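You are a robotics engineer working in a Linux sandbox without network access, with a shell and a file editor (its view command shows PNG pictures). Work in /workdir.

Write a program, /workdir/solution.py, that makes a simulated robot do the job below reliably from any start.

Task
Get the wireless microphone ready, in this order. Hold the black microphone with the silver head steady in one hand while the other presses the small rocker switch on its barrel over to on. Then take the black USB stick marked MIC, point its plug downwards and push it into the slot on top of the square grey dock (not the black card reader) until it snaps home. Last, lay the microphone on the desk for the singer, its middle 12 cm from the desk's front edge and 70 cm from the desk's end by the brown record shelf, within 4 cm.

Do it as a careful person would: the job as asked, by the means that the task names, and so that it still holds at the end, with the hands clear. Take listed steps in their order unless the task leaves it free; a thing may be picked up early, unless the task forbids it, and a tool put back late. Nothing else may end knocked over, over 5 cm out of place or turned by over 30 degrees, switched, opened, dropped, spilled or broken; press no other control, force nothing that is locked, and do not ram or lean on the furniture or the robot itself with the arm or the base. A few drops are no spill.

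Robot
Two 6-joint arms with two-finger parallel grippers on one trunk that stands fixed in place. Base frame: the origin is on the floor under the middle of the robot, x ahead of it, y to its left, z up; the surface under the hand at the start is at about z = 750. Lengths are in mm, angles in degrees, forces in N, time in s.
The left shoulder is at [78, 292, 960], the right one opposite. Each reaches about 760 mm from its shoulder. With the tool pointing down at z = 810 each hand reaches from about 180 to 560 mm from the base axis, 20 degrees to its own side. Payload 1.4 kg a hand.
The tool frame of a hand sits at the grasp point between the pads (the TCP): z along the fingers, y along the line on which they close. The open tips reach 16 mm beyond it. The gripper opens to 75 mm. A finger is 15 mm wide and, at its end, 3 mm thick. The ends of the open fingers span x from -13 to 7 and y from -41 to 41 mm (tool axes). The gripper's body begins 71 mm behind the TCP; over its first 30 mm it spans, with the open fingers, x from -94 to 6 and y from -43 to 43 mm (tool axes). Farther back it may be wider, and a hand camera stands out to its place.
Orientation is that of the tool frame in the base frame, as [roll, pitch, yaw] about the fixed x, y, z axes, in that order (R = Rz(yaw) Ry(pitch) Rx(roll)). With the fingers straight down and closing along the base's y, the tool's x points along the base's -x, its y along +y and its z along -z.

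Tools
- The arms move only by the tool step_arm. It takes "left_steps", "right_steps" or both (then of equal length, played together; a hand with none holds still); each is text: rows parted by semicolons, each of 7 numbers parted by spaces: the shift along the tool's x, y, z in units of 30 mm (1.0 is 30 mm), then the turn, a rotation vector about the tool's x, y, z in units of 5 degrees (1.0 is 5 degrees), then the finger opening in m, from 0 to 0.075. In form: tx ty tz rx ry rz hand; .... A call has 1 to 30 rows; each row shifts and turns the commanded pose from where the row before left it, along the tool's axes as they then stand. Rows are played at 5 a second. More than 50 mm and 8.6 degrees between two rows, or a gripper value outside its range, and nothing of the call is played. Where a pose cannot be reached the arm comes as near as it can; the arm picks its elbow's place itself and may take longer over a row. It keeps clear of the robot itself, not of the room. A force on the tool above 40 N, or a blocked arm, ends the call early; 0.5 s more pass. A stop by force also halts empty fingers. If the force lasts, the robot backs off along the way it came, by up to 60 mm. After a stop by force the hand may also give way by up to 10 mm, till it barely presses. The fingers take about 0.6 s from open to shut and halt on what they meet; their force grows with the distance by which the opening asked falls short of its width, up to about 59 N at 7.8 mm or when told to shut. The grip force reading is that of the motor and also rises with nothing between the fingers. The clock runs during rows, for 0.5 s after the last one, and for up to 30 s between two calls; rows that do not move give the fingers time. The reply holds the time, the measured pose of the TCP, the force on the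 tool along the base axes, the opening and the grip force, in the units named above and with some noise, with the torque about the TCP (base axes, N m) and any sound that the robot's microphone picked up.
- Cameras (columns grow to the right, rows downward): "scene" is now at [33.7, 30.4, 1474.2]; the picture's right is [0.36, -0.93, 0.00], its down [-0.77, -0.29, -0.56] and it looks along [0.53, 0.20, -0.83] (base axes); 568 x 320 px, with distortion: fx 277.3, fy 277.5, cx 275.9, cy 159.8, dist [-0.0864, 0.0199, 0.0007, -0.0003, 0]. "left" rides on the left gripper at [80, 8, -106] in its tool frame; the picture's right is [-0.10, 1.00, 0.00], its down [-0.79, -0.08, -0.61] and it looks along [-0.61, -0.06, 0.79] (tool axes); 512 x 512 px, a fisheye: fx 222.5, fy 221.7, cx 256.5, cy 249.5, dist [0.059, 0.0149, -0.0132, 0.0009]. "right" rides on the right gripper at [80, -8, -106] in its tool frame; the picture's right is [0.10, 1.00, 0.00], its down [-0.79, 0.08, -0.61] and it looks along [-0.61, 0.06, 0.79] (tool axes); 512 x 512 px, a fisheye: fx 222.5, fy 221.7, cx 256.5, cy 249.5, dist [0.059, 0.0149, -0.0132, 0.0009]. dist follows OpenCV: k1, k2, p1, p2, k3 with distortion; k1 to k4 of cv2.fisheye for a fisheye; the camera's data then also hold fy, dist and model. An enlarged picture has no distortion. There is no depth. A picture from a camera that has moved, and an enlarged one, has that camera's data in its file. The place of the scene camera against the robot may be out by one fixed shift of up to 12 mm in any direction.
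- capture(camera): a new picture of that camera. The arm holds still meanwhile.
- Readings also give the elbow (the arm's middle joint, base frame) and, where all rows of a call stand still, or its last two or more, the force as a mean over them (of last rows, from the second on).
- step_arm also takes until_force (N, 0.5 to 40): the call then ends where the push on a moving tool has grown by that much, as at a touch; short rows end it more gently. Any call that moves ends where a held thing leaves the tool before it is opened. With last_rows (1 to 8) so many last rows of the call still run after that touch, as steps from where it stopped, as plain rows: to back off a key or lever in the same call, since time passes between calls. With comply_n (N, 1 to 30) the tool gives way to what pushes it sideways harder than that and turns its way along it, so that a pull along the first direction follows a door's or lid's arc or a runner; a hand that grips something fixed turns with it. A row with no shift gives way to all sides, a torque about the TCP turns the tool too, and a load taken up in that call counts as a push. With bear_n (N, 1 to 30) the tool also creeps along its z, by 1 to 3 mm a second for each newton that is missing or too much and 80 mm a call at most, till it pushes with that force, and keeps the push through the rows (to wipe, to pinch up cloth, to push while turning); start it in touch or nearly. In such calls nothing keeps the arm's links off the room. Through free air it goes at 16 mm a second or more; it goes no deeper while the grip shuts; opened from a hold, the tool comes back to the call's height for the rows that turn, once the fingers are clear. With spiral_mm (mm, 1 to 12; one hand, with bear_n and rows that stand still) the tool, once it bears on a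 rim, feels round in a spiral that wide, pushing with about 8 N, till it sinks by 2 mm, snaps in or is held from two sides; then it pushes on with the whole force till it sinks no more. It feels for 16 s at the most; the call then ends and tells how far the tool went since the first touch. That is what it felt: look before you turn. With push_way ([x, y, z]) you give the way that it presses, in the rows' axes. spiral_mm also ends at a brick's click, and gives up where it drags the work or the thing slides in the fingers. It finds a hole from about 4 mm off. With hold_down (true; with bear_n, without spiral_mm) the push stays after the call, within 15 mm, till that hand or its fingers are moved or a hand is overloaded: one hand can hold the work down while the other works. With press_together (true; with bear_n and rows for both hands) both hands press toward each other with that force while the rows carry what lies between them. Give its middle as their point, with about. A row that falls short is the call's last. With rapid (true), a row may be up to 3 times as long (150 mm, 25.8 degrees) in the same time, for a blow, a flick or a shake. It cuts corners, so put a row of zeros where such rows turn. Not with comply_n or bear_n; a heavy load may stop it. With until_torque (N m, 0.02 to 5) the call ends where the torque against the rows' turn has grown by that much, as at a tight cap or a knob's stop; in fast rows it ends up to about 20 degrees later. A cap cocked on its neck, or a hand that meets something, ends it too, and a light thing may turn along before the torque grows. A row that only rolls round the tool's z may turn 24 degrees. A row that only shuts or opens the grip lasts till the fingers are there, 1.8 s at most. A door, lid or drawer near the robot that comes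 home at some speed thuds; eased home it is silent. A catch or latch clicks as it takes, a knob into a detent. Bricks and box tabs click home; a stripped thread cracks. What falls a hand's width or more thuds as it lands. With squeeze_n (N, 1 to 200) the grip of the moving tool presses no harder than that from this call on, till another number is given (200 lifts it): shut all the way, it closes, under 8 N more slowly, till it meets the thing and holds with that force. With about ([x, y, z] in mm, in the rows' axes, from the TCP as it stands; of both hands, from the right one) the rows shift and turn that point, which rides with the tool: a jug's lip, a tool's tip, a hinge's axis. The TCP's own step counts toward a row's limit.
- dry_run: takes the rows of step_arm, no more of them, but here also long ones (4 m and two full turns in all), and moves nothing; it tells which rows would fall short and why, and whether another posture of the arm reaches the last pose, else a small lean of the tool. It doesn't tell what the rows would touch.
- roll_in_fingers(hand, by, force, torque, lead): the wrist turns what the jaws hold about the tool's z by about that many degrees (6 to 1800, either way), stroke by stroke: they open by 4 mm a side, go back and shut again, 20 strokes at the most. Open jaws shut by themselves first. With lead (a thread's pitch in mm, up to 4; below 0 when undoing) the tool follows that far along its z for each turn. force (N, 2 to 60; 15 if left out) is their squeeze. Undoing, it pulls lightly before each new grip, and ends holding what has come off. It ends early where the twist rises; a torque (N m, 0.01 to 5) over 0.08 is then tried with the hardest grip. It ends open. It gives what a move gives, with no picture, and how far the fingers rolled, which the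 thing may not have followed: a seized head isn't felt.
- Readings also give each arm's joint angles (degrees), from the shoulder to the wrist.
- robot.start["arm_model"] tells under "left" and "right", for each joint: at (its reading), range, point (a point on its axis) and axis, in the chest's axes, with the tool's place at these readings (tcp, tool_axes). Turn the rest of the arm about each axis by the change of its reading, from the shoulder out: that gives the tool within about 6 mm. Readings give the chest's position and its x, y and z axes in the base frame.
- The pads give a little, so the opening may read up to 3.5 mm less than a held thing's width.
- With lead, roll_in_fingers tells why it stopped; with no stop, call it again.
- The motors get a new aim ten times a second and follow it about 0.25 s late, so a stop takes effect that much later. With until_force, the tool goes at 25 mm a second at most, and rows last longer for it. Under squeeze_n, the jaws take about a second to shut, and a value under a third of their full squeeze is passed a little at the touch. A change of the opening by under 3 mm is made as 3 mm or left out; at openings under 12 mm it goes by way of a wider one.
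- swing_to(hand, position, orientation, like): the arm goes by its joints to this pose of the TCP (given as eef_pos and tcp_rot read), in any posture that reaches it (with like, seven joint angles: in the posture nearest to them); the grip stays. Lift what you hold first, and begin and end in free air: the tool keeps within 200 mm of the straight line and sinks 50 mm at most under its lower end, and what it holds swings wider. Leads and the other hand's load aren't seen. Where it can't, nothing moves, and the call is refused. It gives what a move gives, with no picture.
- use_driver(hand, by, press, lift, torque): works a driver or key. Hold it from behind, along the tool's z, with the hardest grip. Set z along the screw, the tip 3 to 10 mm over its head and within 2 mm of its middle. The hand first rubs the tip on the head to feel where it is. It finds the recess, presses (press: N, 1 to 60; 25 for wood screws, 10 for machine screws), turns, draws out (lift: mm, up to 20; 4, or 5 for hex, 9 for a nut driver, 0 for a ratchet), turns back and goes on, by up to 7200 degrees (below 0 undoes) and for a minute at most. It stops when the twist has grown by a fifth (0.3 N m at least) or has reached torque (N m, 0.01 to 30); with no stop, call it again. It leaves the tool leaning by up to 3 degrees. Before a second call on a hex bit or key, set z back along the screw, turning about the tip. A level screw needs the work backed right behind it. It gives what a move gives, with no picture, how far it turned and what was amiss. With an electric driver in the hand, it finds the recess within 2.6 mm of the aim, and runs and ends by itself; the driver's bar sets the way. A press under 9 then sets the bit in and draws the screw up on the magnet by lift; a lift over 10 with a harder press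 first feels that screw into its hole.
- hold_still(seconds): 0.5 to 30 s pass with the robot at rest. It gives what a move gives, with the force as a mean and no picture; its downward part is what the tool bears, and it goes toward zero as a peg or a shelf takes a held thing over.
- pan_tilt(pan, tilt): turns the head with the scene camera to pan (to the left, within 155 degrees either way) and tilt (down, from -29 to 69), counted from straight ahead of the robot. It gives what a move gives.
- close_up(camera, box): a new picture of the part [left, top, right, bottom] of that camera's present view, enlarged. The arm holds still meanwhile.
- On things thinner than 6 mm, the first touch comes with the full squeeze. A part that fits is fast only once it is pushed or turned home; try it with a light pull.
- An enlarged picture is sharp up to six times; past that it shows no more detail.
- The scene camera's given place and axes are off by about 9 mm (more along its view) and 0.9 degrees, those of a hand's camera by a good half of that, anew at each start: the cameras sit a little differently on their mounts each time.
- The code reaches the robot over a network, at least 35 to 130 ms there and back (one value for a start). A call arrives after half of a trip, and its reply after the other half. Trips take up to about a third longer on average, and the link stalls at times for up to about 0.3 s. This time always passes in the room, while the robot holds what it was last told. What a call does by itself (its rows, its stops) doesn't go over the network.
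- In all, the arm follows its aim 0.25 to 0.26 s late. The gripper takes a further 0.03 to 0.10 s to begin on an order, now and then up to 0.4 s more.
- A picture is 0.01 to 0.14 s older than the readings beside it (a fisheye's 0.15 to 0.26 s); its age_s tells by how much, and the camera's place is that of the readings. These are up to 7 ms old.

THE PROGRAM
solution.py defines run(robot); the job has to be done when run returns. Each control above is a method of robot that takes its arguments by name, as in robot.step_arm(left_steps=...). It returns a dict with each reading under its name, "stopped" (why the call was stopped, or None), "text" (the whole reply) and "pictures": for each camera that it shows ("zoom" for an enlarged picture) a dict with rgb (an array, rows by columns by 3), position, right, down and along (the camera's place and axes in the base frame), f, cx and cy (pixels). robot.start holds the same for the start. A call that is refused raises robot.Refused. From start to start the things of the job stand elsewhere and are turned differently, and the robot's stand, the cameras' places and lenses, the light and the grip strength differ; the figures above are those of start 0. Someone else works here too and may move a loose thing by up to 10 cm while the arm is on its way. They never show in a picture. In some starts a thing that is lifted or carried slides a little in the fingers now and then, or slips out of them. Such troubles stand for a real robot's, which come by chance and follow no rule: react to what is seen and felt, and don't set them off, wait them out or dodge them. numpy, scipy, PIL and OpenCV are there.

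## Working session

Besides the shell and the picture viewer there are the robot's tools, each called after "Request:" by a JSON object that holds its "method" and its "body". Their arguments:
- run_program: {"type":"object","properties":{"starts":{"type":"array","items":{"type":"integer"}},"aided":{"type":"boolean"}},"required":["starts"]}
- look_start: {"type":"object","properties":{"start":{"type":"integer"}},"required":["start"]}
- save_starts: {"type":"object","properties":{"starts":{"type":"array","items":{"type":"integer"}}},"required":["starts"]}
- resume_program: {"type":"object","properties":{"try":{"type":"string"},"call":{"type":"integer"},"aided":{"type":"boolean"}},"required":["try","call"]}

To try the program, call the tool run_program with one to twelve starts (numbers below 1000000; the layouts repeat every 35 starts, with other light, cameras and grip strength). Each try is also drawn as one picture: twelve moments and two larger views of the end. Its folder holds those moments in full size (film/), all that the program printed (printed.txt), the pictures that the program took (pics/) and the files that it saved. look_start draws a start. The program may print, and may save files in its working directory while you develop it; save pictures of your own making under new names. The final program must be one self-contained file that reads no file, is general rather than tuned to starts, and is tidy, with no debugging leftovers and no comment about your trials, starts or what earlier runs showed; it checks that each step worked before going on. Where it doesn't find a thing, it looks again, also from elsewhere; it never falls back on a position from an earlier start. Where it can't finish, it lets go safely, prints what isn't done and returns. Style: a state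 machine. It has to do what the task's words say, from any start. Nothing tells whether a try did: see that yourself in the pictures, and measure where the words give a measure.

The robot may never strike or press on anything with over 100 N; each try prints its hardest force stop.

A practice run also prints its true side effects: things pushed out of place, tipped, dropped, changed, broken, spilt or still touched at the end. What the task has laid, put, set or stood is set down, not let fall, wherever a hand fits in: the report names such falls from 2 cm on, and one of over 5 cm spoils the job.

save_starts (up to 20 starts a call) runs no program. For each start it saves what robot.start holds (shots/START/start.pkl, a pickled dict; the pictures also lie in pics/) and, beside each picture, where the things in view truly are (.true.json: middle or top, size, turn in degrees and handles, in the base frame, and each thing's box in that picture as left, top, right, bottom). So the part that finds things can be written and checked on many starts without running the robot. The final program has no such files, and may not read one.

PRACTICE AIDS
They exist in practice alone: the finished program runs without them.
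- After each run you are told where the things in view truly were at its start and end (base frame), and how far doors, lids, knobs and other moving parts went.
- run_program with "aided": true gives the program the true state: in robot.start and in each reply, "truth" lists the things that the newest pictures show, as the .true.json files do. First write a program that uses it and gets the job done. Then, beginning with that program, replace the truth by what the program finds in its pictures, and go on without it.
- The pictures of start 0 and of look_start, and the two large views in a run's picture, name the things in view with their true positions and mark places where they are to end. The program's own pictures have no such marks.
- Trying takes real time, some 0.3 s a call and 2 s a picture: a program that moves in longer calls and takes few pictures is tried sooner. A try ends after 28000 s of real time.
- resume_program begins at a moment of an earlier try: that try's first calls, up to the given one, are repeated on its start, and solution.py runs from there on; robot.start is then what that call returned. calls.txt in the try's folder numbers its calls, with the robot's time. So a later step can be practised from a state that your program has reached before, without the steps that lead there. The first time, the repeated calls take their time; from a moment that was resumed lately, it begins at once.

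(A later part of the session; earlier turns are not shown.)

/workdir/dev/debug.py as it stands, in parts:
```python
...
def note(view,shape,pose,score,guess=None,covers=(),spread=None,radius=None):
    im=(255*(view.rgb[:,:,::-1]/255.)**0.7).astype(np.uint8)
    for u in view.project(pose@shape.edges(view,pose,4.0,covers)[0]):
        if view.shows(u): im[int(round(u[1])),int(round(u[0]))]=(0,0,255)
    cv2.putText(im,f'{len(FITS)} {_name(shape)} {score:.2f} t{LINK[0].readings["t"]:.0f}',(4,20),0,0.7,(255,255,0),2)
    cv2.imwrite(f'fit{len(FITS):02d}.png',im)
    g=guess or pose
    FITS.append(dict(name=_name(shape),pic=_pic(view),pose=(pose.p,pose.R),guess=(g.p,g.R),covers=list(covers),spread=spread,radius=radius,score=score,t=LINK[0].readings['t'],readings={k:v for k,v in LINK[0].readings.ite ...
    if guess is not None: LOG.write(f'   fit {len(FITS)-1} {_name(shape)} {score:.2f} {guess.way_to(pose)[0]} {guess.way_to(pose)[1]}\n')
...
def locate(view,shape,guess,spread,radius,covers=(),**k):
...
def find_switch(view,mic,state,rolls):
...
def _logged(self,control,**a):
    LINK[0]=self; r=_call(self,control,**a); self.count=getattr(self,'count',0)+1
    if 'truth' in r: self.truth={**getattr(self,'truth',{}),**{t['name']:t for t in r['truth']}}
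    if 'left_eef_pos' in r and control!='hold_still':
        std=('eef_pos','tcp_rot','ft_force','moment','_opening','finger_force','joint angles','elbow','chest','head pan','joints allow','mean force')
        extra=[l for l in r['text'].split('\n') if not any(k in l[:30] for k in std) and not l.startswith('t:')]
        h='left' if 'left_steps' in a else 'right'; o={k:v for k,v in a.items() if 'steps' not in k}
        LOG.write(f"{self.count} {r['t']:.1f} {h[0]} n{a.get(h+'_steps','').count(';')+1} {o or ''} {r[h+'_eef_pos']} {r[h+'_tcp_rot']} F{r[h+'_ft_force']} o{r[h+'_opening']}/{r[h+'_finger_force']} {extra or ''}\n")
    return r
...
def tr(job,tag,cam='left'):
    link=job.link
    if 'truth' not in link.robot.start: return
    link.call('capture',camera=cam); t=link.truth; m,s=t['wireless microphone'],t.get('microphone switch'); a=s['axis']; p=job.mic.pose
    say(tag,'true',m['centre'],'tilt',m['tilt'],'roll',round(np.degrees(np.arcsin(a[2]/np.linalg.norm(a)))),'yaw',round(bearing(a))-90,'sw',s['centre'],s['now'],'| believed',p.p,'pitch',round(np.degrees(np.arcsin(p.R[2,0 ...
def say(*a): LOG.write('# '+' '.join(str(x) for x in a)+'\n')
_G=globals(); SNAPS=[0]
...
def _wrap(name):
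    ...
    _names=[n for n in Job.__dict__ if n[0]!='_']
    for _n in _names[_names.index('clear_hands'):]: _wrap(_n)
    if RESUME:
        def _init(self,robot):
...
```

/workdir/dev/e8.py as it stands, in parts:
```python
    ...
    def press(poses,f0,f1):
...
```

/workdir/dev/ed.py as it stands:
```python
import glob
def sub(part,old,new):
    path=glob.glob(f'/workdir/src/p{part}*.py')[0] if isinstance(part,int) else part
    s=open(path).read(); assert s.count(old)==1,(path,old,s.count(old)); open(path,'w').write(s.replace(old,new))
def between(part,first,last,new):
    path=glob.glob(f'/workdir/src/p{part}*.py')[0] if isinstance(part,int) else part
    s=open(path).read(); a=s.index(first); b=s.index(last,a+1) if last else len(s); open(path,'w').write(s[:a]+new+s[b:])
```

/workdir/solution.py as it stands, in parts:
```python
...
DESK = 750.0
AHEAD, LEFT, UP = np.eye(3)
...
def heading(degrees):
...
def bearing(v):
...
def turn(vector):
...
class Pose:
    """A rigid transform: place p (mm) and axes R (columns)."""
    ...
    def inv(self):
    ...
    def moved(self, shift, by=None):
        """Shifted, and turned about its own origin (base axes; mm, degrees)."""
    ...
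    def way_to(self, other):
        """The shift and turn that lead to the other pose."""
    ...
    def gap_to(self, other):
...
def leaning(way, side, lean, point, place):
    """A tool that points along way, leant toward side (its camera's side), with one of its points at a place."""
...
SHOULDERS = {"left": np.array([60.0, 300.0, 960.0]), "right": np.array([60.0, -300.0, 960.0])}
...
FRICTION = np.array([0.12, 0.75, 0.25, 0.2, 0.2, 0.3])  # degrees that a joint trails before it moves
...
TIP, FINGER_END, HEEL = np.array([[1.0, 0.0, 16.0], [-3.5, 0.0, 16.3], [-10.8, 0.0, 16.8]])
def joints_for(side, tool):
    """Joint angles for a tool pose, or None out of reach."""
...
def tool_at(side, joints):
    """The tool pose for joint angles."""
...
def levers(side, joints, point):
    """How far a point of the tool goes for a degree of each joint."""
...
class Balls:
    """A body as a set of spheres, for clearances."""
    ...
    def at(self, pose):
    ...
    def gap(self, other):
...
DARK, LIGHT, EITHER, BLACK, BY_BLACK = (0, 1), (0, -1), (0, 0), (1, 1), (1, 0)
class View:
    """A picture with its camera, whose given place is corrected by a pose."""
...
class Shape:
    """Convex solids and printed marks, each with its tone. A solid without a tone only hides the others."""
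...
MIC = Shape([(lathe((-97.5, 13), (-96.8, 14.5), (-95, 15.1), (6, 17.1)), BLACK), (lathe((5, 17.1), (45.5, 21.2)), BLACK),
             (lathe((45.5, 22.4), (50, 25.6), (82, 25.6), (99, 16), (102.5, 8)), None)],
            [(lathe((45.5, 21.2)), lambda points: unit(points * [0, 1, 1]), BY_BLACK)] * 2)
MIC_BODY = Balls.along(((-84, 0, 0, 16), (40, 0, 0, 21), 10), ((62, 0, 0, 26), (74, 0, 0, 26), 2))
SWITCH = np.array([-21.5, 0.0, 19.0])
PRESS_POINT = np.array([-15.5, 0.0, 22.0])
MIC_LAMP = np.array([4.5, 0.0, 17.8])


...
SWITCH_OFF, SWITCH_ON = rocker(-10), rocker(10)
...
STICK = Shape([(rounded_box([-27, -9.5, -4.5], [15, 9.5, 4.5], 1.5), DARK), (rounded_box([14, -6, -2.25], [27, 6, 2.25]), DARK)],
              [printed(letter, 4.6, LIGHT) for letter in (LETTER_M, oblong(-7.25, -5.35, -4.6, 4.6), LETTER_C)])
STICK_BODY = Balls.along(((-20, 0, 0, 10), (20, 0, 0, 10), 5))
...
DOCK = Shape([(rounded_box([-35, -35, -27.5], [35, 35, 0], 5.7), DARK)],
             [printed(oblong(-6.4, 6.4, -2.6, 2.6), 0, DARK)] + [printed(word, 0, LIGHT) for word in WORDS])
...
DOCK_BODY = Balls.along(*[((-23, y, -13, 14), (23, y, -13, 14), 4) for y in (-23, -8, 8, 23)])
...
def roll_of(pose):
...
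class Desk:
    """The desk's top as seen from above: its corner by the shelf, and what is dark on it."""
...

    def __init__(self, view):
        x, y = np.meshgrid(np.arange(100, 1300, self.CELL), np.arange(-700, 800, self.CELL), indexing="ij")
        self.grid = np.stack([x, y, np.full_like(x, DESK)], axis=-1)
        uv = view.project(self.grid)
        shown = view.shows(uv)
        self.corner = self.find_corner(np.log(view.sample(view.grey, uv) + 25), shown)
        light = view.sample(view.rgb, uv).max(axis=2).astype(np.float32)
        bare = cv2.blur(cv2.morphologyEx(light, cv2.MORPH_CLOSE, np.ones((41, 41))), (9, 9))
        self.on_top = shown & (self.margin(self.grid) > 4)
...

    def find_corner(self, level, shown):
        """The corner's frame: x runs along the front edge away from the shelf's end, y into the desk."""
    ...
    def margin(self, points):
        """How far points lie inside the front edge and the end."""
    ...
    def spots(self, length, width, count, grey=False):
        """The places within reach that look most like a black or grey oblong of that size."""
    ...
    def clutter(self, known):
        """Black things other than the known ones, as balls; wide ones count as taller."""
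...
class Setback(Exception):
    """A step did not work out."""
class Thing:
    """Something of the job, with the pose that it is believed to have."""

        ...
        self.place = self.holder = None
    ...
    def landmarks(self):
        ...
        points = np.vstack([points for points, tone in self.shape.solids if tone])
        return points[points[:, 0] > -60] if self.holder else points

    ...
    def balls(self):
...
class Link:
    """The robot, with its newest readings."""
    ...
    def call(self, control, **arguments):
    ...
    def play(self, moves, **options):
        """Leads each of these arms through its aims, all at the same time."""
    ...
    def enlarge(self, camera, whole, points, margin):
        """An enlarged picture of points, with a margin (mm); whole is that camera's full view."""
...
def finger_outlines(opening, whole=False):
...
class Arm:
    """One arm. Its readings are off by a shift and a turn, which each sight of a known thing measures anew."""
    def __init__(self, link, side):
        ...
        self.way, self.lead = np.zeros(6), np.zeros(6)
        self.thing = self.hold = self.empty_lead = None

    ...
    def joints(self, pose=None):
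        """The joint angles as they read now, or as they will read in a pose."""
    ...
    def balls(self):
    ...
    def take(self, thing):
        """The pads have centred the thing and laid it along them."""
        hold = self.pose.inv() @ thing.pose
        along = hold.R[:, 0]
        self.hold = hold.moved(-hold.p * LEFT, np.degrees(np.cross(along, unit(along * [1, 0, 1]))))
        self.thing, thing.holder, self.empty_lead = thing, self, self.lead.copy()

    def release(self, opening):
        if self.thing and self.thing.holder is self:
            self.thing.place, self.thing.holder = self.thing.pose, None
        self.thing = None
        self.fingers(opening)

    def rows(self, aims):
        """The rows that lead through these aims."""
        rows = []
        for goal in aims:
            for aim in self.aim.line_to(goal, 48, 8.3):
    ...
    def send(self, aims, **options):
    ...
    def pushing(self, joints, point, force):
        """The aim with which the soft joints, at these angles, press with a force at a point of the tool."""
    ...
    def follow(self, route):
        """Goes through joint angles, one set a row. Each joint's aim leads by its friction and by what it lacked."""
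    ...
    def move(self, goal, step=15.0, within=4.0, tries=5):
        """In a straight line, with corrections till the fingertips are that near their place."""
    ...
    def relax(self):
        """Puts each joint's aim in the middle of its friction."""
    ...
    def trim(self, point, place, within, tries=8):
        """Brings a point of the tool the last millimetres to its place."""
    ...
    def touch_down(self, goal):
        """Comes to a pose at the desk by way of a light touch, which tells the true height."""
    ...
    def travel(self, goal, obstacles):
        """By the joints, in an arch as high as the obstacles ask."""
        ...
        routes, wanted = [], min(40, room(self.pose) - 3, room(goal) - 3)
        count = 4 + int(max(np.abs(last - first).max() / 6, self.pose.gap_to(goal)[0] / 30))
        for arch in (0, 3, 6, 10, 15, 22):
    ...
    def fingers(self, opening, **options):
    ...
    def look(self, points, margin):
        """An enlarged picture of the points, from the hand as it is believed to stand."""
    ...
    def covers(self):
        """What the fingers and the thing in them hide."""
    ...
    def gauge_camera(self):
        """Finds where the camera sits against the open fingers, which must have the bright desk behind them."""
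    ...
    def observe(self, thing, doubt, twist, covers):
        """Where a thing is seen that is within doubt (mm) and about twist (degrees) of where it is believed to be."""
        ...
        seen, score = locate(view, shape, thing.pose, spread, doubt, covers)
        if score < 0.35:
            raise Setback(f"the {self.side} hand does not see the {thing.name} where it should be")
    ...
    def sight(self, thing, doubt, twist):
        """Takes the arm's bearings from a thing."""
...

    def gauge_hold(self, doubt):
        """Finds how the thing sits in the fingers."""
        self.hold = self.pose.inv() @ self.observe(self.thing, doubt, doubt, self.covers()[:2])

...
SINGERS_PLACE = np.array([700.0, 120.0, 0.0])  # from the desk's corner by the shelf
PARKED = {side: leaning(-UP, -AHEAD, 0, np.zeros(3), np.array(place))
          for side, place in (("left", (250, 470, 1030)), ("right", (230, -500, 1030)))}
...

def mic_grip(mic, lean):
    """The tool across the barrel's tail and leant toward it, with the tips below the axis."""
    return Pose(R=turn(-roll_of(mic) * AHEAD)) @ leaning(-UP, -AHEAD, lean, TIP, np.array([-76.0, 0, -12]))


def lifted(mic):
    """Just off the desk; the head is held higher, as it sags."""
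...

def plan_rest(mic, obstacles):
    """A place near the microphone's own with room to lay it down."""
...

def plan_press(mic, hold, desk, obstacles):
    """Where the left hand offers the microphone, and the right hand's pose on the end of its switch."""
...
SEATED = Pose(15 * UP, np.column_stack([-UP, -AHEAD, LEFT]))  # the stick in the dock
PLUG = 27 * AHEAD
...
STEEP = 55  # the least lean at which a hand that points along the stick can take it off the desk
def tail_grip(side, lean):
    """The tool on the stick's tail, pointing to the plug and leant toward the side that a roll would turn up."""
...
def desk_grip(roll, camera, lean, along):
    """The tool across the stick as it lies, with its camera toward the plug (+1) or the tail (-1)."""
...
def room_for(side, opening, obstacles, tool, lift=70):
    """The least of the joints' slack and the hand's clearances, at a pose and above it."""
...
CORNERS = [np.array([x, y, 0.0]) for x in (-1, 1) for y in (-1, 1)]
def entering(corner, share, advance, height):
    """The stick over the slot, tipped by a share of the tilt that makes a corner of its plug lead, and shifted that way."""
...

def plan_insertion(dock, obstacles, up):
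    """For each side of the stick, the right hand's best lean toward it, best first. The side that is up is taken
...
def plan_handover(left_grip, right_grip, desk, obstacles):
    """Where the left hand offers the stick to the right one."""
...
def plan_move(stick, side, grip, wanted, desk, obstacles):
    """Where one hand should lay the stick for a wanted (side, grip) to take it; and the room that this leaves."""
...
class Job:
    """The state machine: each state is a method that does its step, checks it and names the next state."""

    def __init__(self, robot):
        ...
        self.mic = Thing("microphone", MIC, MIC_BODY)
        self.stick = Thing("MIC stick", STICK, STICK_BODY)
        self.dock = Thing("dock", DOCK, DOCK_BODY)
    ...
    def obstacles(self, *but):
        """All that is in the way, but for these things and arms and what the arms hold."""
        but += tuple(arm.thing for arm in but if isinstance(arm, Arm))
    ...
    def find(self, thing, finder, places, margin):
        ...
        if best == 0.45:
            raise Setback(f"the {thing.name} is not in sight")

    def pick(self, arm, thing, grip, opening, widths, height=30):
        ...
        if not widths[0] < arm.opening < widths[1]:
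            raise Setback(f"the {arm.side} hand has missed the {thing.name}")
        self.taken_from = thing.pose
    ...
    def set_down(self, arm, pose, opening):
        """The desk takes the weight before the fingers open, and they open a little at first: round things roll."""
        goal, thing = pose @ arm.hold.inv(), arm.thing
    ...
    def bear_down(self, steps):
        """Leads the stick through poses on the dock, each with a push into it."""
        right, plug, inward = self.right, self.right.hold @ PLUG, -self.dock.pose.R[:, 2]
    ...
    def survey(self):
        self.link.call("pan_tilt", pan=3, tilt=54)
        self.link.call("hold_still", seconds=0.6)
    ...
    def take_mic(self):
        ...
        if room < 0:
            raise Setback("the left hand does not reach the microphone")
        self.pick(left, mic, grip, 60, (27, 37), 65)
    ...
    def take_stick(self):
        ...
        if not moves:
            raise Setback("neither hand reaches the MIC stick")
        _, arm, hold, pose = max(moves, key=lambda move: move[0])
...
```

View /workdir/dev/v.png

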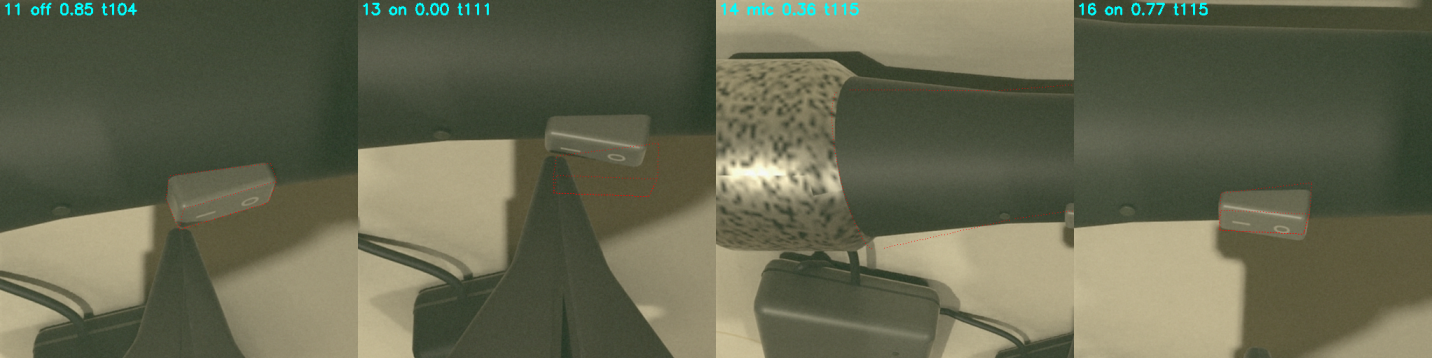

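```bash
cd /workdir/dev && cat > /tmp/ed1.py <<'EOF'
from ed import *
sub(3,"MIC_LAMP = np.array([4.5, 0.0, 17.8])\n","")
sub(3,'''    def __init__(self, view):
        x, y''','''    def __init__(self, view, corner=None):
        x, y''')
sub(3,"self.corner = self.find_corner(","self.corner = corner or self.find_corner(")
sub(4,"return points[points[:, 0] > -60] if self.holder else points","return np.maximum(points, -45) if self.holder else points")
sub(4,'''    """Something of the job, with the pose that it is believed to have."""''','''    """Something of the job. Its place is where it lies, or where it lay before a hand took it."""''')
sub(4,"self.thing = self.hold = self.empty_lead = None","self.thing = self.hold = self.grip = self.empty_lead = None")
sub(4,'''        """The pads have centred the thing and laid it along them."""''','''        """The pads have centred the thing and laid it along them. The grip stays as taken, the hold as last seen."""''')
sub(4,"self.hold = hold.moved(-hold.p","self.hold = self.grip = hold.moved(-hold.p")
between(4,'    def release','    def rows','''    def release(self, opening):
        if self.thing and self.thing.holder is self:
            self.thing.holder = None
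        self.thing = None
        self.fingers(opening)

    def forget_bearings(self):
        self.shift, self.turn = np.zeros(3), np.zeros(3)

''')
sub(4,"count = 4 + int(max(np.abs(last - first).max() / 6, self.pose.gap_to(goal)[0] / 30))","count = 4 + int(max(np.abs(last - first).max() / 6, self.pose.gap_to(goal)[0] / (16 if self.thing else 30)))")
sub(4,"if score < 0.35:","if score < (0.55 if doubt > 30 else 0.35):")
sub(4,'''    def gauge_hold(self, doubt):
        """Finds how the thing sits in the fingers."""
        self.hold = self.pose.inv() @ self.observe(self.thing, doubt, doubt, self.covers()[:2])''','''    def gauge_hold(self, doubt):
        """Finds how the thing sits in the fingers."""
        self.hold = self.pose.inv() @ self.observe(self.thing, doubt, 0.7 * doubt, self.covers()[:2])''')
sub(5,'np.array([-76.0, 0, -12])','np.array([-76.0, 0, -13.5])')
sub(5,'''PARKED = {''','''WAITING_PLACE = np.array([790.0, 110.0, 45.0])
PARKED = {''')
sub(5,'''def plan_press(''','''def plan_laying(mic, grip, place, desk, obstacles):
    """How the microphone is best turned at a place."""

    def laid(yaw):
        return mic.moved((place - mic.p) * [1, 1, 0], yaw * UP)

    def merit(yaw):
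        body = MIC_BODY.at(laid(yaw))
        room = min(room_for("left", 60, obstacles, laid(yaw) @ grip.inv()), body.gap(obstacles), desk.margin(body.centres).min())
        return min(room, 20) - abs(yaw) / 20

    return laid(max(range(-60, 91, 5), key=merit))


def plan_press(''')
sub(5,'''def plan_insertion(''','''def plan_corners(dock, hold, obstacles):
    """The corners that can lead, best first: the arm drags the plug more surely away from its shoulder."""
    outward = heading(bearing(dock.p - SHOULDERS["right"]))
    rooms = [(room_for("right", 20, obstacles, dock @ entering(corner, 1, 0, 0) @ hold.inv(), 15), corner) for corner in CORNERS]
    rooms.sort(key=lambda item: -min(item[0], 8) - 2 * outward @ dock.R @ item[1])
    return [corner for room, corner in rooms if room >= min(2, rooms[0][0])]


def plan_insertion(''')
EOF
PYTHONPATH=. python3 /tmp/ed1.py && cat > ../src/p6_job.py <<'EOF'


# ---------------------------------------------------------------- the job

HEAD_POSES = (3, 54), (-10, 50), (14, 58)
MOST_SETBACKS = 12


class Job:
    """The state machine: each state is a method that does its step, checks it and names the next state."""

    def __init__(self, robot):
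        self.link = Link(robot)
        self.left, self.right = Arm(self.link, "left"), Arm(self.link, "right")
        self.mic = Thing("microphone", MIC, MIC_BODY)
        self.stick = Thing("MIC stick", STICK, STICK_BODY)
        self.dock = Thing("dock", DOCK, DOCK_BODY)
        self.desk = self.clutter = self.right_grip = self.press = self.corner = None
        self.switched = self.plugged = self.laid = False
        self.setbacks = self.blind_looks = self.presses = self.entries = self.layings = 0
        self.laying_bias = np.zeros(3)

    # ---- helpers

    def obstacles(self, *but):
        """All that is in the way, but for these things and arms and what the arms hold."""
        but += tuple(arm.thing for arm in but if isinstance(arm, Arm))
        parts = [part for part in (self.mic, self.stick, self.dock, self.left, self.right) if part not in but]
        return sum((part.balls() for part in parts), self.clutter or Balls())

    def park(self, arm):
        arm.travel(PARKED[arm.side].moved(arm.shift, arm.turn), self.obstacles(arm))

    def find(self, thing, finder, whole, places, margin):
        best = 0.45
        for place in places:
            pose, score = finder(View(self.link.enlarge("scene", whole, place[None], margin)), place)
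            say("find", thing.name, place, round(score, 2), pose and (pose.p, round(bearing(pose.R[:, 0])), round(roll_of(pose))))
            if score > best:
                thing.place, best = pose, score
            if best > 0.6:
                break
        if best == 0.45:
            self.blind_looks += 1
            raise Setback(f"the {thing.name} is not in sight")

    def pick(self, arm, thing, grip, opening, widths, height=30):
        goal = thing.pose @ grip
        arm.asked_opening = opening
        arm.travel(goal.moved((height + 45) * UP), self.obstacles(arm))
        arm.sight(thing, 50, 4)
        arm.move(goal.moved(height * UP), tries=2)
        arm.sight(thing, 12, 1)
        arm.move(goal.moved(18 * UP), step=10, tries=2)
        arm.touch_down(goal)
        say("touched", arm.shift, arm.turn, arm.pose @ TIP - goal @ TIP)
        arm.fingers(0)
        if not widths[0] < arm.opening < widths[1]:
            raise Setback(f"the {arm.side} hand has missed the {thing.name}")
        arm.take(thing)

    def set_down(self, arm, place, opening):
        """The desk takes the weight before the fingers open, and they open a little at first: round things roll."""
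        goal = place @ arm.grip.inv()
        arm.move(goal.moved(10 * UP), step=6, tries=2)
        arm.move(goal, step=3, within=3, tries=2)
        resting, loaded, arm.lead = arm.joints(goal), arm.lead, arm.empty_lead
        arm.way[:] = 0
        arm.send([tool_at(arm.side, resting + lead) for lead in np.linspace(loaded, arm.lead, 5)])
        arm.thing.place = place
        arm.release(arm.opening + 4)
        arm.fingers(opening)
        arm.move(arm.pose.moved(70 * UP), within=15)

    def see_switch(self, doubt):
        """The right hand takes its bearings from the held microphone and its switch; tells by how much the switch
        looks more on than off."""
        left, right, mic = self.left, self.right, self.mic
        right.sight(mic, doubt, doubt / 8)
        view = right.look((mic.pose @ SWITCH)[None], 30)
        (off, off_fit), (on, on_fit) = (find_switch(view, mic.pose, state, range(-40, 41, 10)) for state in (SWITCH_OFF, SWITCH_ON))
        if max(on_fit, off_fit) > 0.65:
            seen = on if on_fit > off_fit else off
            left.hold = left.hold @ Pose(R=turn(roll_of(mic.pose.inv() @ seen) * AHEAD))
            right.shift += mic.pose @ SWITCH - seen @ SWITCH
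            return on_fit - off_fit
        return 0.0

    def over_switch(self, height):
        aside = (0, -2, 2)[self.presses % 3]
        return self.press.moved(self.mic.pose @ (PRESS_POINT + (aside, 0, height)) - self.press @ FINGER_END)

    def plug_in_dock(self):
        return self.dock.pose.inv() @ (self.stick.pose @ PLUG)

    def bear_down(self, steps):
        """Leads the stick through poses on the dock, each with a push into it."""
        right, plug, inward = self.right, self.right.hold @ PLUG, -self.dock.pose.R[:, 2]
        give = FRICTION * (0, 1, 0.5, 0.5, 0, 0) * np.sign(levers("right", right.joints(), plug) @ inward)
        aims = [right.pushing(right.joints(self.dock.pose @ stick @ right.hold.inv()) + give, plug, force * inward)
                for stick, force in steps]
        right.send(aims + aims[-1:])
        say("plug", self.plug_in_dock(), SEATED.way_to(self.dock.pose.inv() @ self.stick.pose)[1], right.shift)

    def upright(self, share=0.0):
        """The stick with its plug where that is now, and with a share of the tilt left."""
        return entering(self.corner, share, 0.5 * share, 0).moved(self.plug_in_dock())

    # ---- states

    def clear_hands(self):
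        for arm in (self.right, self.left):
            if arm.pose.p[2] < DESK + 200:
                arm.move(arm.pose.moved((-30, 0, 70)), within=20)
            self.park(arm)
        return self.survey

    def survey(self):
        pan, tilt = HEAD_POSES[self.blind_looks % len(HEAD_POSES)]
        self.link.call("pan_tilt", pan=pan, tilt=tilt)
        self.link.call("hold_still", seconds=0.6)
        whole = View(self.link.call("capture", camera="scene")["pictures"]["scene"])
        desk = Desk(whole, self.desk and self.desk.corner)
        if not self.right.thing:
            self.find(self.mic, find_mic, whole, desk.spots(180, 34, 3), 100)
        if not self.plugged:
            self.find(self.dock, find_dock, whole, desk.spots(66, 66, 5, grey=True), 70)
        if self.right.thing:
            return self.aim_stick
        if not self.plugged:
            self.find(self.stick, find_stick, whole, desk.spots(50, 18, 8), 40)
        self.desk, self.clutter = desk, desk.clutter(self.mic.balls() + self.dock.balls() + self.stick.balls())
        say("goal", desk.corner @ SINGERS_PLACE)
        if self.plugged:
            return self.check_place
        return self.take_stick if self.switched else self.gauge_cameras

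    def gauge_cameras(self):
        for arm in (self.right, self.left):
            if arm.lens_shift is None:
                spot = self.desk.corner @ SINGERS_PLACE
                side = heading(bearing(SHOULDERS[arm.side] - spot))
                arm.asked_opening = 50
                arm.travel(leaning(-UP, side, 10, TIP, spot + 80 * side + 80 * UP), self.obstacles(arm))
                arm.gauge_camera()
                self.park(arm)
        return self.take_mic

    def take_mic(self):
        left, mic, obstacles = self.left, self.mic, self.obstacles(self.mic, self.left)
        grips = [(room_for("left", 60, obstacles, mic.pose @ mic_grip(lean)), lean) for lean in (45, 30, 15, 0)]
        room, lean = max(grips, key=lambda item: min(item[0], 10) + item[1] / 30)
        say("mic grips", grips)
        if room < 0:
            raise Setback("the left hand does not reach the microphone")
        self.pick(left, mic, mic_grip(lean), 60, (27, 37), 65)
        left.move(lifted(mic.place) @ left.grip.inv(), step=6, tries=3)
        return self.lay_mic if self.plugged else self.offer_mic

    def offer_mic(self):
        left, right = self.left, self.right
        offered, self.press = plan_press(self.mic.place, left.hold, self.desk, self.obstacles(left, right))
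        left.move(offered @ left.hold.inv(), step=12, tries=3)
        left.relax()
        right.asked_opening = 0
        right.travel(self.press.moved(60 * UP), self.obstacles(right))
        right.sight(self.mic, 70, 5)
        self.switched = self.see_switch(30) > 0.1
        return self.return_mic if self.switched else self.press_switch

    def press_switch(self):
        left, right = self.left, self.right
        for doubt, height in ((20, 25), (10, 9)):
            right.move(self.over_switch(height), step=6, tries=3)
            self.see_switch(doubt)
        right.trim(FINGER_END, self.over_switch(6) @ FINGER_END, 1.2, tries=4)
        say("tip", self.mic.pose.inv() @ (right.pose @ FINGER_END) - PRESS_POINT)
        right.follow([right.joints(self.over_switch(height)) for height in (4, 2, 0, -1)])
        holding, touching, outward = joints_for("left", left.aim), joints_for("right", right.aim), self.mic.pose.R[:, 2]

        def squeeze(*forces):
            """Both hands share the push, and the left one rises by what the microphone gives in its pads."""
            self.link.play({right: [right.pushing(touching, FINGER_END, -force * outward) for force in forces],
                            left: [left.pushing(holding, left.hold @ PRESS_POINT, force * outward).moved(3 * force * UP)
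                                   for force in forces]})

        self.link.sounds = ""
        for force in (0.8, 1.5, 2.2, 3.0, 3.8):
            squeeze(force, force)
            if "click" in self.link.sounds:
                break
        tr(self, f"pressed {force}", "right")
        squeeze(force / 2, 0)
        right.move(self.over_switch(25), step=8, tries=2)
        self.switched = self.see_switch(30) > (-0.08 if "click" in self.link.sounds else 0.1)
        self.presses += 1
        if not self.switched and self.presses % 3 == 0:
            raise Setback("the switch has not gone over")
        return self.return_mic if self.switched else self.press_switch

    def return_mic(self):
        left, right = self.left, self.right
        right.move(right.pose.moved(50 * UP), within=15)
        right.forget_bearings()
        self.park(right)
        self.put_back(left)
        return self.survey

    def put_back(self, arm):
        place = plan_rest(arm.thing, self.obstacles(arm))
        raised = (lifted(place) if arm.thing is self.mic else place).moved(12 * UP)
        arm.move(arm.pose.moved(12 * UP), step=6, tries=1)
        arm.travel(raised @ arm.grip.inv(), self.obstacles(arm))
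        self.set_down(arm, place, 60 if arm.thing is self.mic else 40)
        self.park(arm)

    def take_stick(self):
        stick, obstacles = self.stick, self.obstacles(self.stick, self.left, self.right)
        up = round(roll_of(stick.pose) / 90) * 90
        up = 180 if up == -180 else up
        widths = (4, 12) if up % 180 else (14, 22)
        _, side, lean = plan_insertion(self.dock.pose, obstacles, up)[0]
        self.right_grip = tail_grip(side, lean)
        taker, grip = (self.right, desk_grip(up, 1, STEEP - 90, -5)) if side == up else (self.left, desk_grip(up, -1, 5, 4))
        say("insertion", _, side, lean, "room", room_for(taker.side, 40, obstacles, stick.pose @ grip))
        if room_for(taker.side, 40, obstacles, stick.pose @ grip) > 8:
            self.pick(taker, stick, grip, 40, widths)
            taker.move(taker.pose.moved(30 * UP), step=10, within=8)
            return self.aim_stick if taker is self.right else self.hand_over
        moves = []
        for arm in (self.left, self.right):
            for camera in (-1, 1):
                room, hold = max(((room_for(arm.side, 40, obstacles, stick.pose @ hold) - lean / 9, hold) for lean in (0, 15, 30)
                                  for hold in [desk_grip(up, camera, lean, -6)]), key=lambda item: item[0])
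                if room > 0:
                    merit, pose = plan_move(stick.pose, arm.side, hold, (taker.side, grip), self.desk, obstacles)
                    moves.append((min(room, merit), arm, hold, pose))
        if not moves:
            raise Setback("neither hand reaches the MIC stick")
        _, arm, hold, pose = max(moves, key=lambda move: move[0])
        say("move stick", _, arm.side, stick.pose.way_to(pose))
        self.pick(arm, stick, hold, 40, widths)
        arm.move(arm.pose.moved(15 * UP), step=8, within=6)
        arm.travel(pose.moved(15 * UP) @ arm.grip.inv(), self.obstacles(arm))
        self.set_down(arm, pose, 40)
        self.park(arm)
        return self.survey

    def hand_over(self):
        left, right, stick = self.left, self.right, self.stick
        offered = plan_handover(left.hold.inv(), self.right_grip, self.desk, self.obstacles(left, right))
        left.travel(offered @ left.hold.inv(), self.obstacles(left))
        left.relax()
        left.gauge_hold(6)
        right.asked_opening = 36
        goal = stick.pose @ self.right_grip
        right.travel(goal.moved(-70 * goal.R[:, 2]), self.obstacles(right))
        for doubt, back in ((50, 30), (12, 0)):
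            peek(left, stick, right)
            right.sight(stick, doubt, doubt / 12)
            right.move(goal.moved(-back * goal.R[:, 2]), step=8, within=2.5, tries=3)
        peek(left, stick, right)
        right.fingers(0)
        if right.opening < 4:
            raise Setback("the right hand has missed the MIC stick")
        right.take(stick)
        left.release(40)
        left.move(left.pose.moved(-60 * left.pose.R[:, 2]), within=15)
        self.park(left)
        return self.aim_stick

    def aim_stick(self):
        right, dock = self.right, self.dock
        right.gauge_hold(10)
        right.travel(dock.pose @ entering(CORNERS[0], 0, 0, 55) @ right.hold.inv(), self.obstacles(right))
        right.sight(dock, 50, 5)
        right.move(dock.pose @ entering(CORNERS[0], 0, 0, 25) @ right.hold.inv(), step=8, tries=2)
        right.sight(dock, 12, 1.5)
        right.gauge_hold(6)
        return self.enter_slot

    def enter_slot(self):
        """A corner of the tilted plug is drawn over the dock till it drops into the slot."""
        right, dock = self.right, self.dock
        corners = plan_corners(dock.pose, right.hold, self.obstacles(right, dock))
        corner = self.corner = corners[self.entries // 2 % len(corners)]
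        say("corners", *corners)
        self.entries += 1
        right.move(dock.pose @ entering(corner, 1, -3, 10) @ right.hold.inv(), step=5, within=3, tries=3)
        right.sight(dock, 8, 1)
        right.gauge_hold(3)
        self.bear_down([(entering(corner, 1, -3, height), 0.15) for height in (7, 5, 3, 2)])
        self.bear_down([(entering(corner, 1, -3, 2), force) for force in (0.6, 1)])
        self.bear_down([(entering(corner, 1, advance, 1 - advance / 3), 1) for advance in np.linspace(-2, 8, 14)])
        right.sight(dock, 8, 1)
        say("entered", self.plug_in_dock())
        return self.push_home if self.plug_in_dock()[2] < -1 else self.withdraw_plug

    def withdraw_plug(self):
        right = self.right
        right.move(right.pose.moved(-(12 - self.plug_in_dock()[2]) * self.stick.pose.R[:, 0]), step=3, tries=3)
        if self.entries % 6 == 0:
            raise Setback("the plug does not go into the slot")
        right.sight(self.dock, 15, 2)
        return self.enter_slot

    def push_home(self):
        """Each push rises and falls within one call, so that the soft arm is never left straining."""
        self.link.sounds = ""
        for shares in np.linspace(8 / 9, 0, 9).reshape(3, 3):
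            self.bear_down([(self.upright(share), 1.5) for share in shares])
        self.bear_down([(self.upright(), force) for force in (2, 2.5, 3, 3)])
        self.right.sight(self.dock, 10, 2)
        say("upright", self.plug_in_dock())
        if self.plug_in_dock()[2] > -2:
            return self.withdraw_plug
        for peak in (6, 10, 12, 14, 15):
            self.bear_down([(self.upright(), 3 + share * (peak - 3)) for share in (0.25, 0.5, 0.7, 0.85, 1, 1, 0.7, 0.4, 0.15, 0)])
            if "snap" in self.link.sounds:
                break
        self.bear_down([(self.upright(), force) for force in (2, 1, 0.5)])
        return self.leave_stick if "snap" in self.link.sounds else self.withdraw_plug

    def leave_stick(self):
        right = self.right
        right.relax()
        self.plugged, self.stick.place = True, self.dock.pose @ SEATED
        right.release(36)
        right.move(right.pose.moved(-25 * right.pose.R[:, 2] + 45 * UP), step=8, within=15)
        peek(right, self.stick, right)
        right.forget_bearings()
        self.park(right)
        return self.survey

    def check_place(self):
        miss = (self.desk.corner @ SINGERS_PLACE - self.mic.pose.p) * [1, 1, 0]
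        say("miss", miss)
        self.laid = self.layings > 0 and np.linalg.norm(miss) < 10 + 5 * self.layings
        if self.laid or self.layings > 4:
            return None
        if self.layings and np.linalg.norm(miss) < 40:
            self.laying_bias += 0.7 * miss
        return self.take_mic

    def lay_mic(self):
        left, obstacles = self.left, self.obstacles(self.left)
        place = plan_laying(self.mic.place, left.grip, self.desk.corner @ SINGERS_PLACE + self.laying_bias, self.desk, obstacles)
        left.travel(lifted(place) @ left.grip.inv(), obstacles)
        self.set_down(left, place, 60)
        self.layings += 1
        self.park(left)
        return self.survey

    def recover(self):
        """Frees the hands, but for a stick in the right one, which waits low over the desk; then looks again."""
        left, right = self.left, self.right
        for arm in (right, left):
            if arm.opening < 3 or not arm.thing:
                empty = arm.empty_lead if arm.thing else arm.lead
                arm.lead = empty
                if arm.opening > 3 or arm.thing:
                    arm.release(max(arm.asked_opening, min(arm.opening + 25, 75)))
                arm.move(arm.pose.moved(-30 * arm.pose.R[:, 2] + 35 * UP * (arm.pose.p[2] < DESK + 150)), within=20)
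                self.park(arm)
                arm.forget_bearings()
        if left.thing:
            self.put_back(left)
        if right.thing:
            side = heading(bearing(SHOULDERS["right"] - self.desk.corner @ WAITING_PLACE))
            right.move(right.pose.moved(30 * UP), within=20)
            right.travel(leaning(-UP, side, 25, right.hold @ PLUG, self.desk.corner @ WAITING_PLACE), self.obstacles(right))
            right.forget_bearings()
        return self.survey if self.setbacks <= MOST_SETBACKS else self.give_up

    def give_up(self):
        right = self.right
        if right.thing:
            right.move(right.pose.moved((DESK + 3 - (self.stick.pose @ PLUG)[2]) * UP), step=5, tries=2)
            right.release(40)
            right.move(right.pose.moved(70 * UP), within=20)
            self.park(right)
        return None


def run(robot):
    job = Job(robot)
    state = job.clear_hands
    while state and job.setbacks < MOST_SETBACKS + 4:
        try:
            state = state()
        except Setback as setback:
            print(f"{state.__name__}: {setback}")
            job.setbacks += 1
            state = job.recover
    for done, step in ((job.switched, "switch the microphone on"), (job.plugged, "plug the MIC stick into the dock"),
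                       (job.laid, "lay the microphone at the singer's place")):
        print("done:" if done else "NOT done:", step)
EOF
cat > /tmp/ed2.py <<'EOF'
from ed import *
between(5,'def mic_grip','def lifted','''def mic_grip(lean):
    """The tool across the barrel's tail and leant toward it, with the tips below the axis."""
    return leaning(-UP, -AHEAD, lean, TIP, np.array([-76.0, 0, -13.5]))


''')
between(5,'def plan_rest','def plan_laying','''def plan_rest(thing, obstacles):
    """A place near a thing's own with room to lay it down."""
    places = [thing.place.moved((x, y, 0)) for x in range(-30, 31, 10) for y in range(-30, 31, 10)]
    return max(places, key=lambda place: min(thing.body.at(place).gap(obstacles), 25) - thing.place.gap_to(place)[0] / 4)


''')
sub('debug.py','def say(*a)','''def peek(eye,thing,other):
    eye.link.call("hold_still", seconds=0.5)
    v=eye.look(np.array([thing.pose.p, other.pose @ TIP]), 35); note(v, Shape([(p, DARK) for p in finger_outlines(other.opening)]+thing.shape.solids[:0]), other.pose, 0)
def say(*a)''')
sub('debug.py',"for _n in _names[_names.index('clear_hands'):]: _wrap(_n)","for _n in _names[_names.index('clear_hands'):]:\n        if Job.__dict__[_n].__code__.co_argcount==1: _wrap(_n)")
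EOF
PYTHONPATH=. python3 /tmp/ed2.py; cd ..; cat > dev/build.sh <<'EOF'
#!/bin/bash
# build.sh [experiment.py] -> solution.py with debug hooks;  build.sh final -> tidy program; build.sh resume RUN N [experiment.py]
cd /workdir
if [ "$1" = final ]; then cat src/p*.py | grep -vE '^\s*(say|tr|peek)\(' > solution.py
elif [ "$1" = resume ]; then R=$(ls -d /workdir/runs/$2*|head -1); (cat src/p*.py ${4:+dev/$4}; echo "RESUME='$R/snap$3.pkl'"; cat dev/debug.py) > solution.py; basename $R; grep "== snap $3 " $R/log.txt
else cat src/p*.py ${1:+dev/$1} dev/debug.py > solution.py; fi
python3 -m py_compile solution.py
EOF
dev/build.sh
```

```text
(no output)
```

Request:
{"method": "run_program", "body": {"starts": [0], "aided": true}}

```text
start 0: the program ran to its end; ended at 775 s after 494 calls; force stops 1, the hardest at 40 N; side effects: none; picture: runs/037_start0/film.png
truly, at the start (base frame, mm): wireless microphone middle [557.0, 137.0, 772.0], turned -135.0 degrees; microphone switch middle [552.0, 159.0, 787.0], turned to -10.0 degrees (shut -10.0, open 10.0); usb dock middle [638.0, -63.0, 766.0], turned 92.0 degrees; desk front top [173.0, -315.0, 750.0], turned -135.0 degrees; pitch wheel middle [417.0, -368.0, 790.0], turned to -0.0 degrees (shut -40.0, open 40.0); modulation wheel middle [396.0, -389.0, 790.0], turned to -0.0 degrees (shut 0.0, open 80.0); volume slider middle [374.0, -412.0, 813.0], slid to 22.0 (shut 0.0, open 44.0); octave down button middle [461.0, -409.0, 807.0], slid to -0.0 (shut 0.0, open 2.0); octave up button middle [440.0, -431.0, 807.0], slid to -0.0 (shut 0.0, open 2.0); first octave c key middle [358.0, -442.0, 799.0], turned to -0.0 degrees (shut 0.0, open 3.0); midi keyboard power switch middle [418.0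, -454.0, 808.0], turned to 10.0 degrees (shut -10.0, open 10.0); first octave d key middle [341.0, -462.0, 799.0], turned to -0.0 degrees (shut 0.0, open 3.0); first octave c sharp key middle [373.0, -473.0, 804.0], turned to -0.0 degrees (shut 0.0, open 3.0); first octave e key middle [322.0, -480.0, 799.0], turned to -0.0 degrees (shut 0.0, open 3.0); first octave d sharp key middle [353.0, -494.0, 804.0], turned to -0.0 degrees (shut 0.0, open 3.0); first octave f key middle [307.0, -493.0, 799.0], turned to -0.0 degrees (shut 0.0, open 3.0)
truly, at the end (base frame, mm): wireless microphone middle [397.0, -55.0, 772.0], turned 8.0 degrees; microphone switch middle [384.0, -35.0, 757.0], turned to 10.0 degrees (shut -10.0, open 10.0); usb dock middle [647.0, -80.0, 766.0], turned 82.0 degrees; desk front top [173.0, -315.0, 750.0], turned -135.0 degrees; first octave b key middle [254.0, -548.0, 799.0], turned to -0.0 degrees (shut 0.0, open 3.0); first octave a key middle [273.0, -531.0, 799.0], turned to -0.0 degrees (shut 0.0, open 3.0); second octave c key middle [242.0, -563.0, 799.0], turned to -0.0 degrees (shut 0.0, open 3.0); first octave g key middle [291.0, -512.0, 799.0], turned to -0.0 degrees (shut 0.0, open 3.0); first octave a sharp key middle [286.0, -564.0, 804.0], turned to -0.0 degrees (shut 0.0, open 3.0); first octave g sharp key middle [305.0, -544.0, 804.0], turned to -0.0 degrees (shut 0.0, open 3.0); second octave d key middle [224.0, -583.0, 799.0], turned to -0.0 degrees (shut 0.0, open 3.0); first octave f key middle [307.0, -493.0, 799.0], turned to -0.0 degrees (shut 0.0, open 3.0); second octave c sharp key middle [257.0, -594.0, 804.0], turned to -0.0 degrees (shut 0.0, open 3.0); first octave f sharp key middle [324.0, -524.0, 804.0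], turned to -0.0 degrees (shut 0.0, open 3.0); second octave e key middle [205.0, -601.0, 799.0], turned to -0.0 degrees (shut 0.0, open 3.0); first octave e key middle [322.0, -480.0, 799.0], turned to -0.0 degrees (shut 0.0, open 3.0)
truly, parts that move: microphone switch turns from -10 (shut) to 10 (open) degrees: -10 at the start, -10 to 10 on the way, 10 at the end; pitch wheel turns from -40 (shut) to 40 (open) degrees: -0 at the start, -0 to -0 on the way, -0 at the end; modulation wheel turns from 0 (shut) to 80 (open) degrees: -0 at the start, -0 to -0 on the way, -0 at the end; volume slider slides from 0 (shut) to 44 (open) mm: 22 at the start, 22 to 22 on the way, 22 at the end; octave down button slides from 0 (shut) to 2 (open) mm: -0 at the start, -0 to -0 on the way, -0 at the end; octave up button slides from 0 (shut) to 2 (open) mm: -0 at the start, -0 to -0 on the way, -0 at the end; first octave c key turns from 0 (shut) to 3 (open) degrees: -0 at the start, -0 to -0 on the way, -0 at the end; midi keyboard power switch turns from -10 (shut) to 10 (open) degrees: 10 at the start, 10 to 10 on the way, 10 at the end
withdraw_plug: the plug does not go into the slot
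enter_slot: the right arm cannot reach that far
enter_slot: the right arm cannot reach that far
enter_slot: the right arm cannot reach that far
take_mic: a move fell short: stopped in row 3 (left hand): the force on the tool passed its limit at 40 N (the readings are from after the stop); the commanded pose is now the measured one
done: switch the microphone on
done: plug the MIC stick into the dock
done: lay the microphone at the singer's place
```

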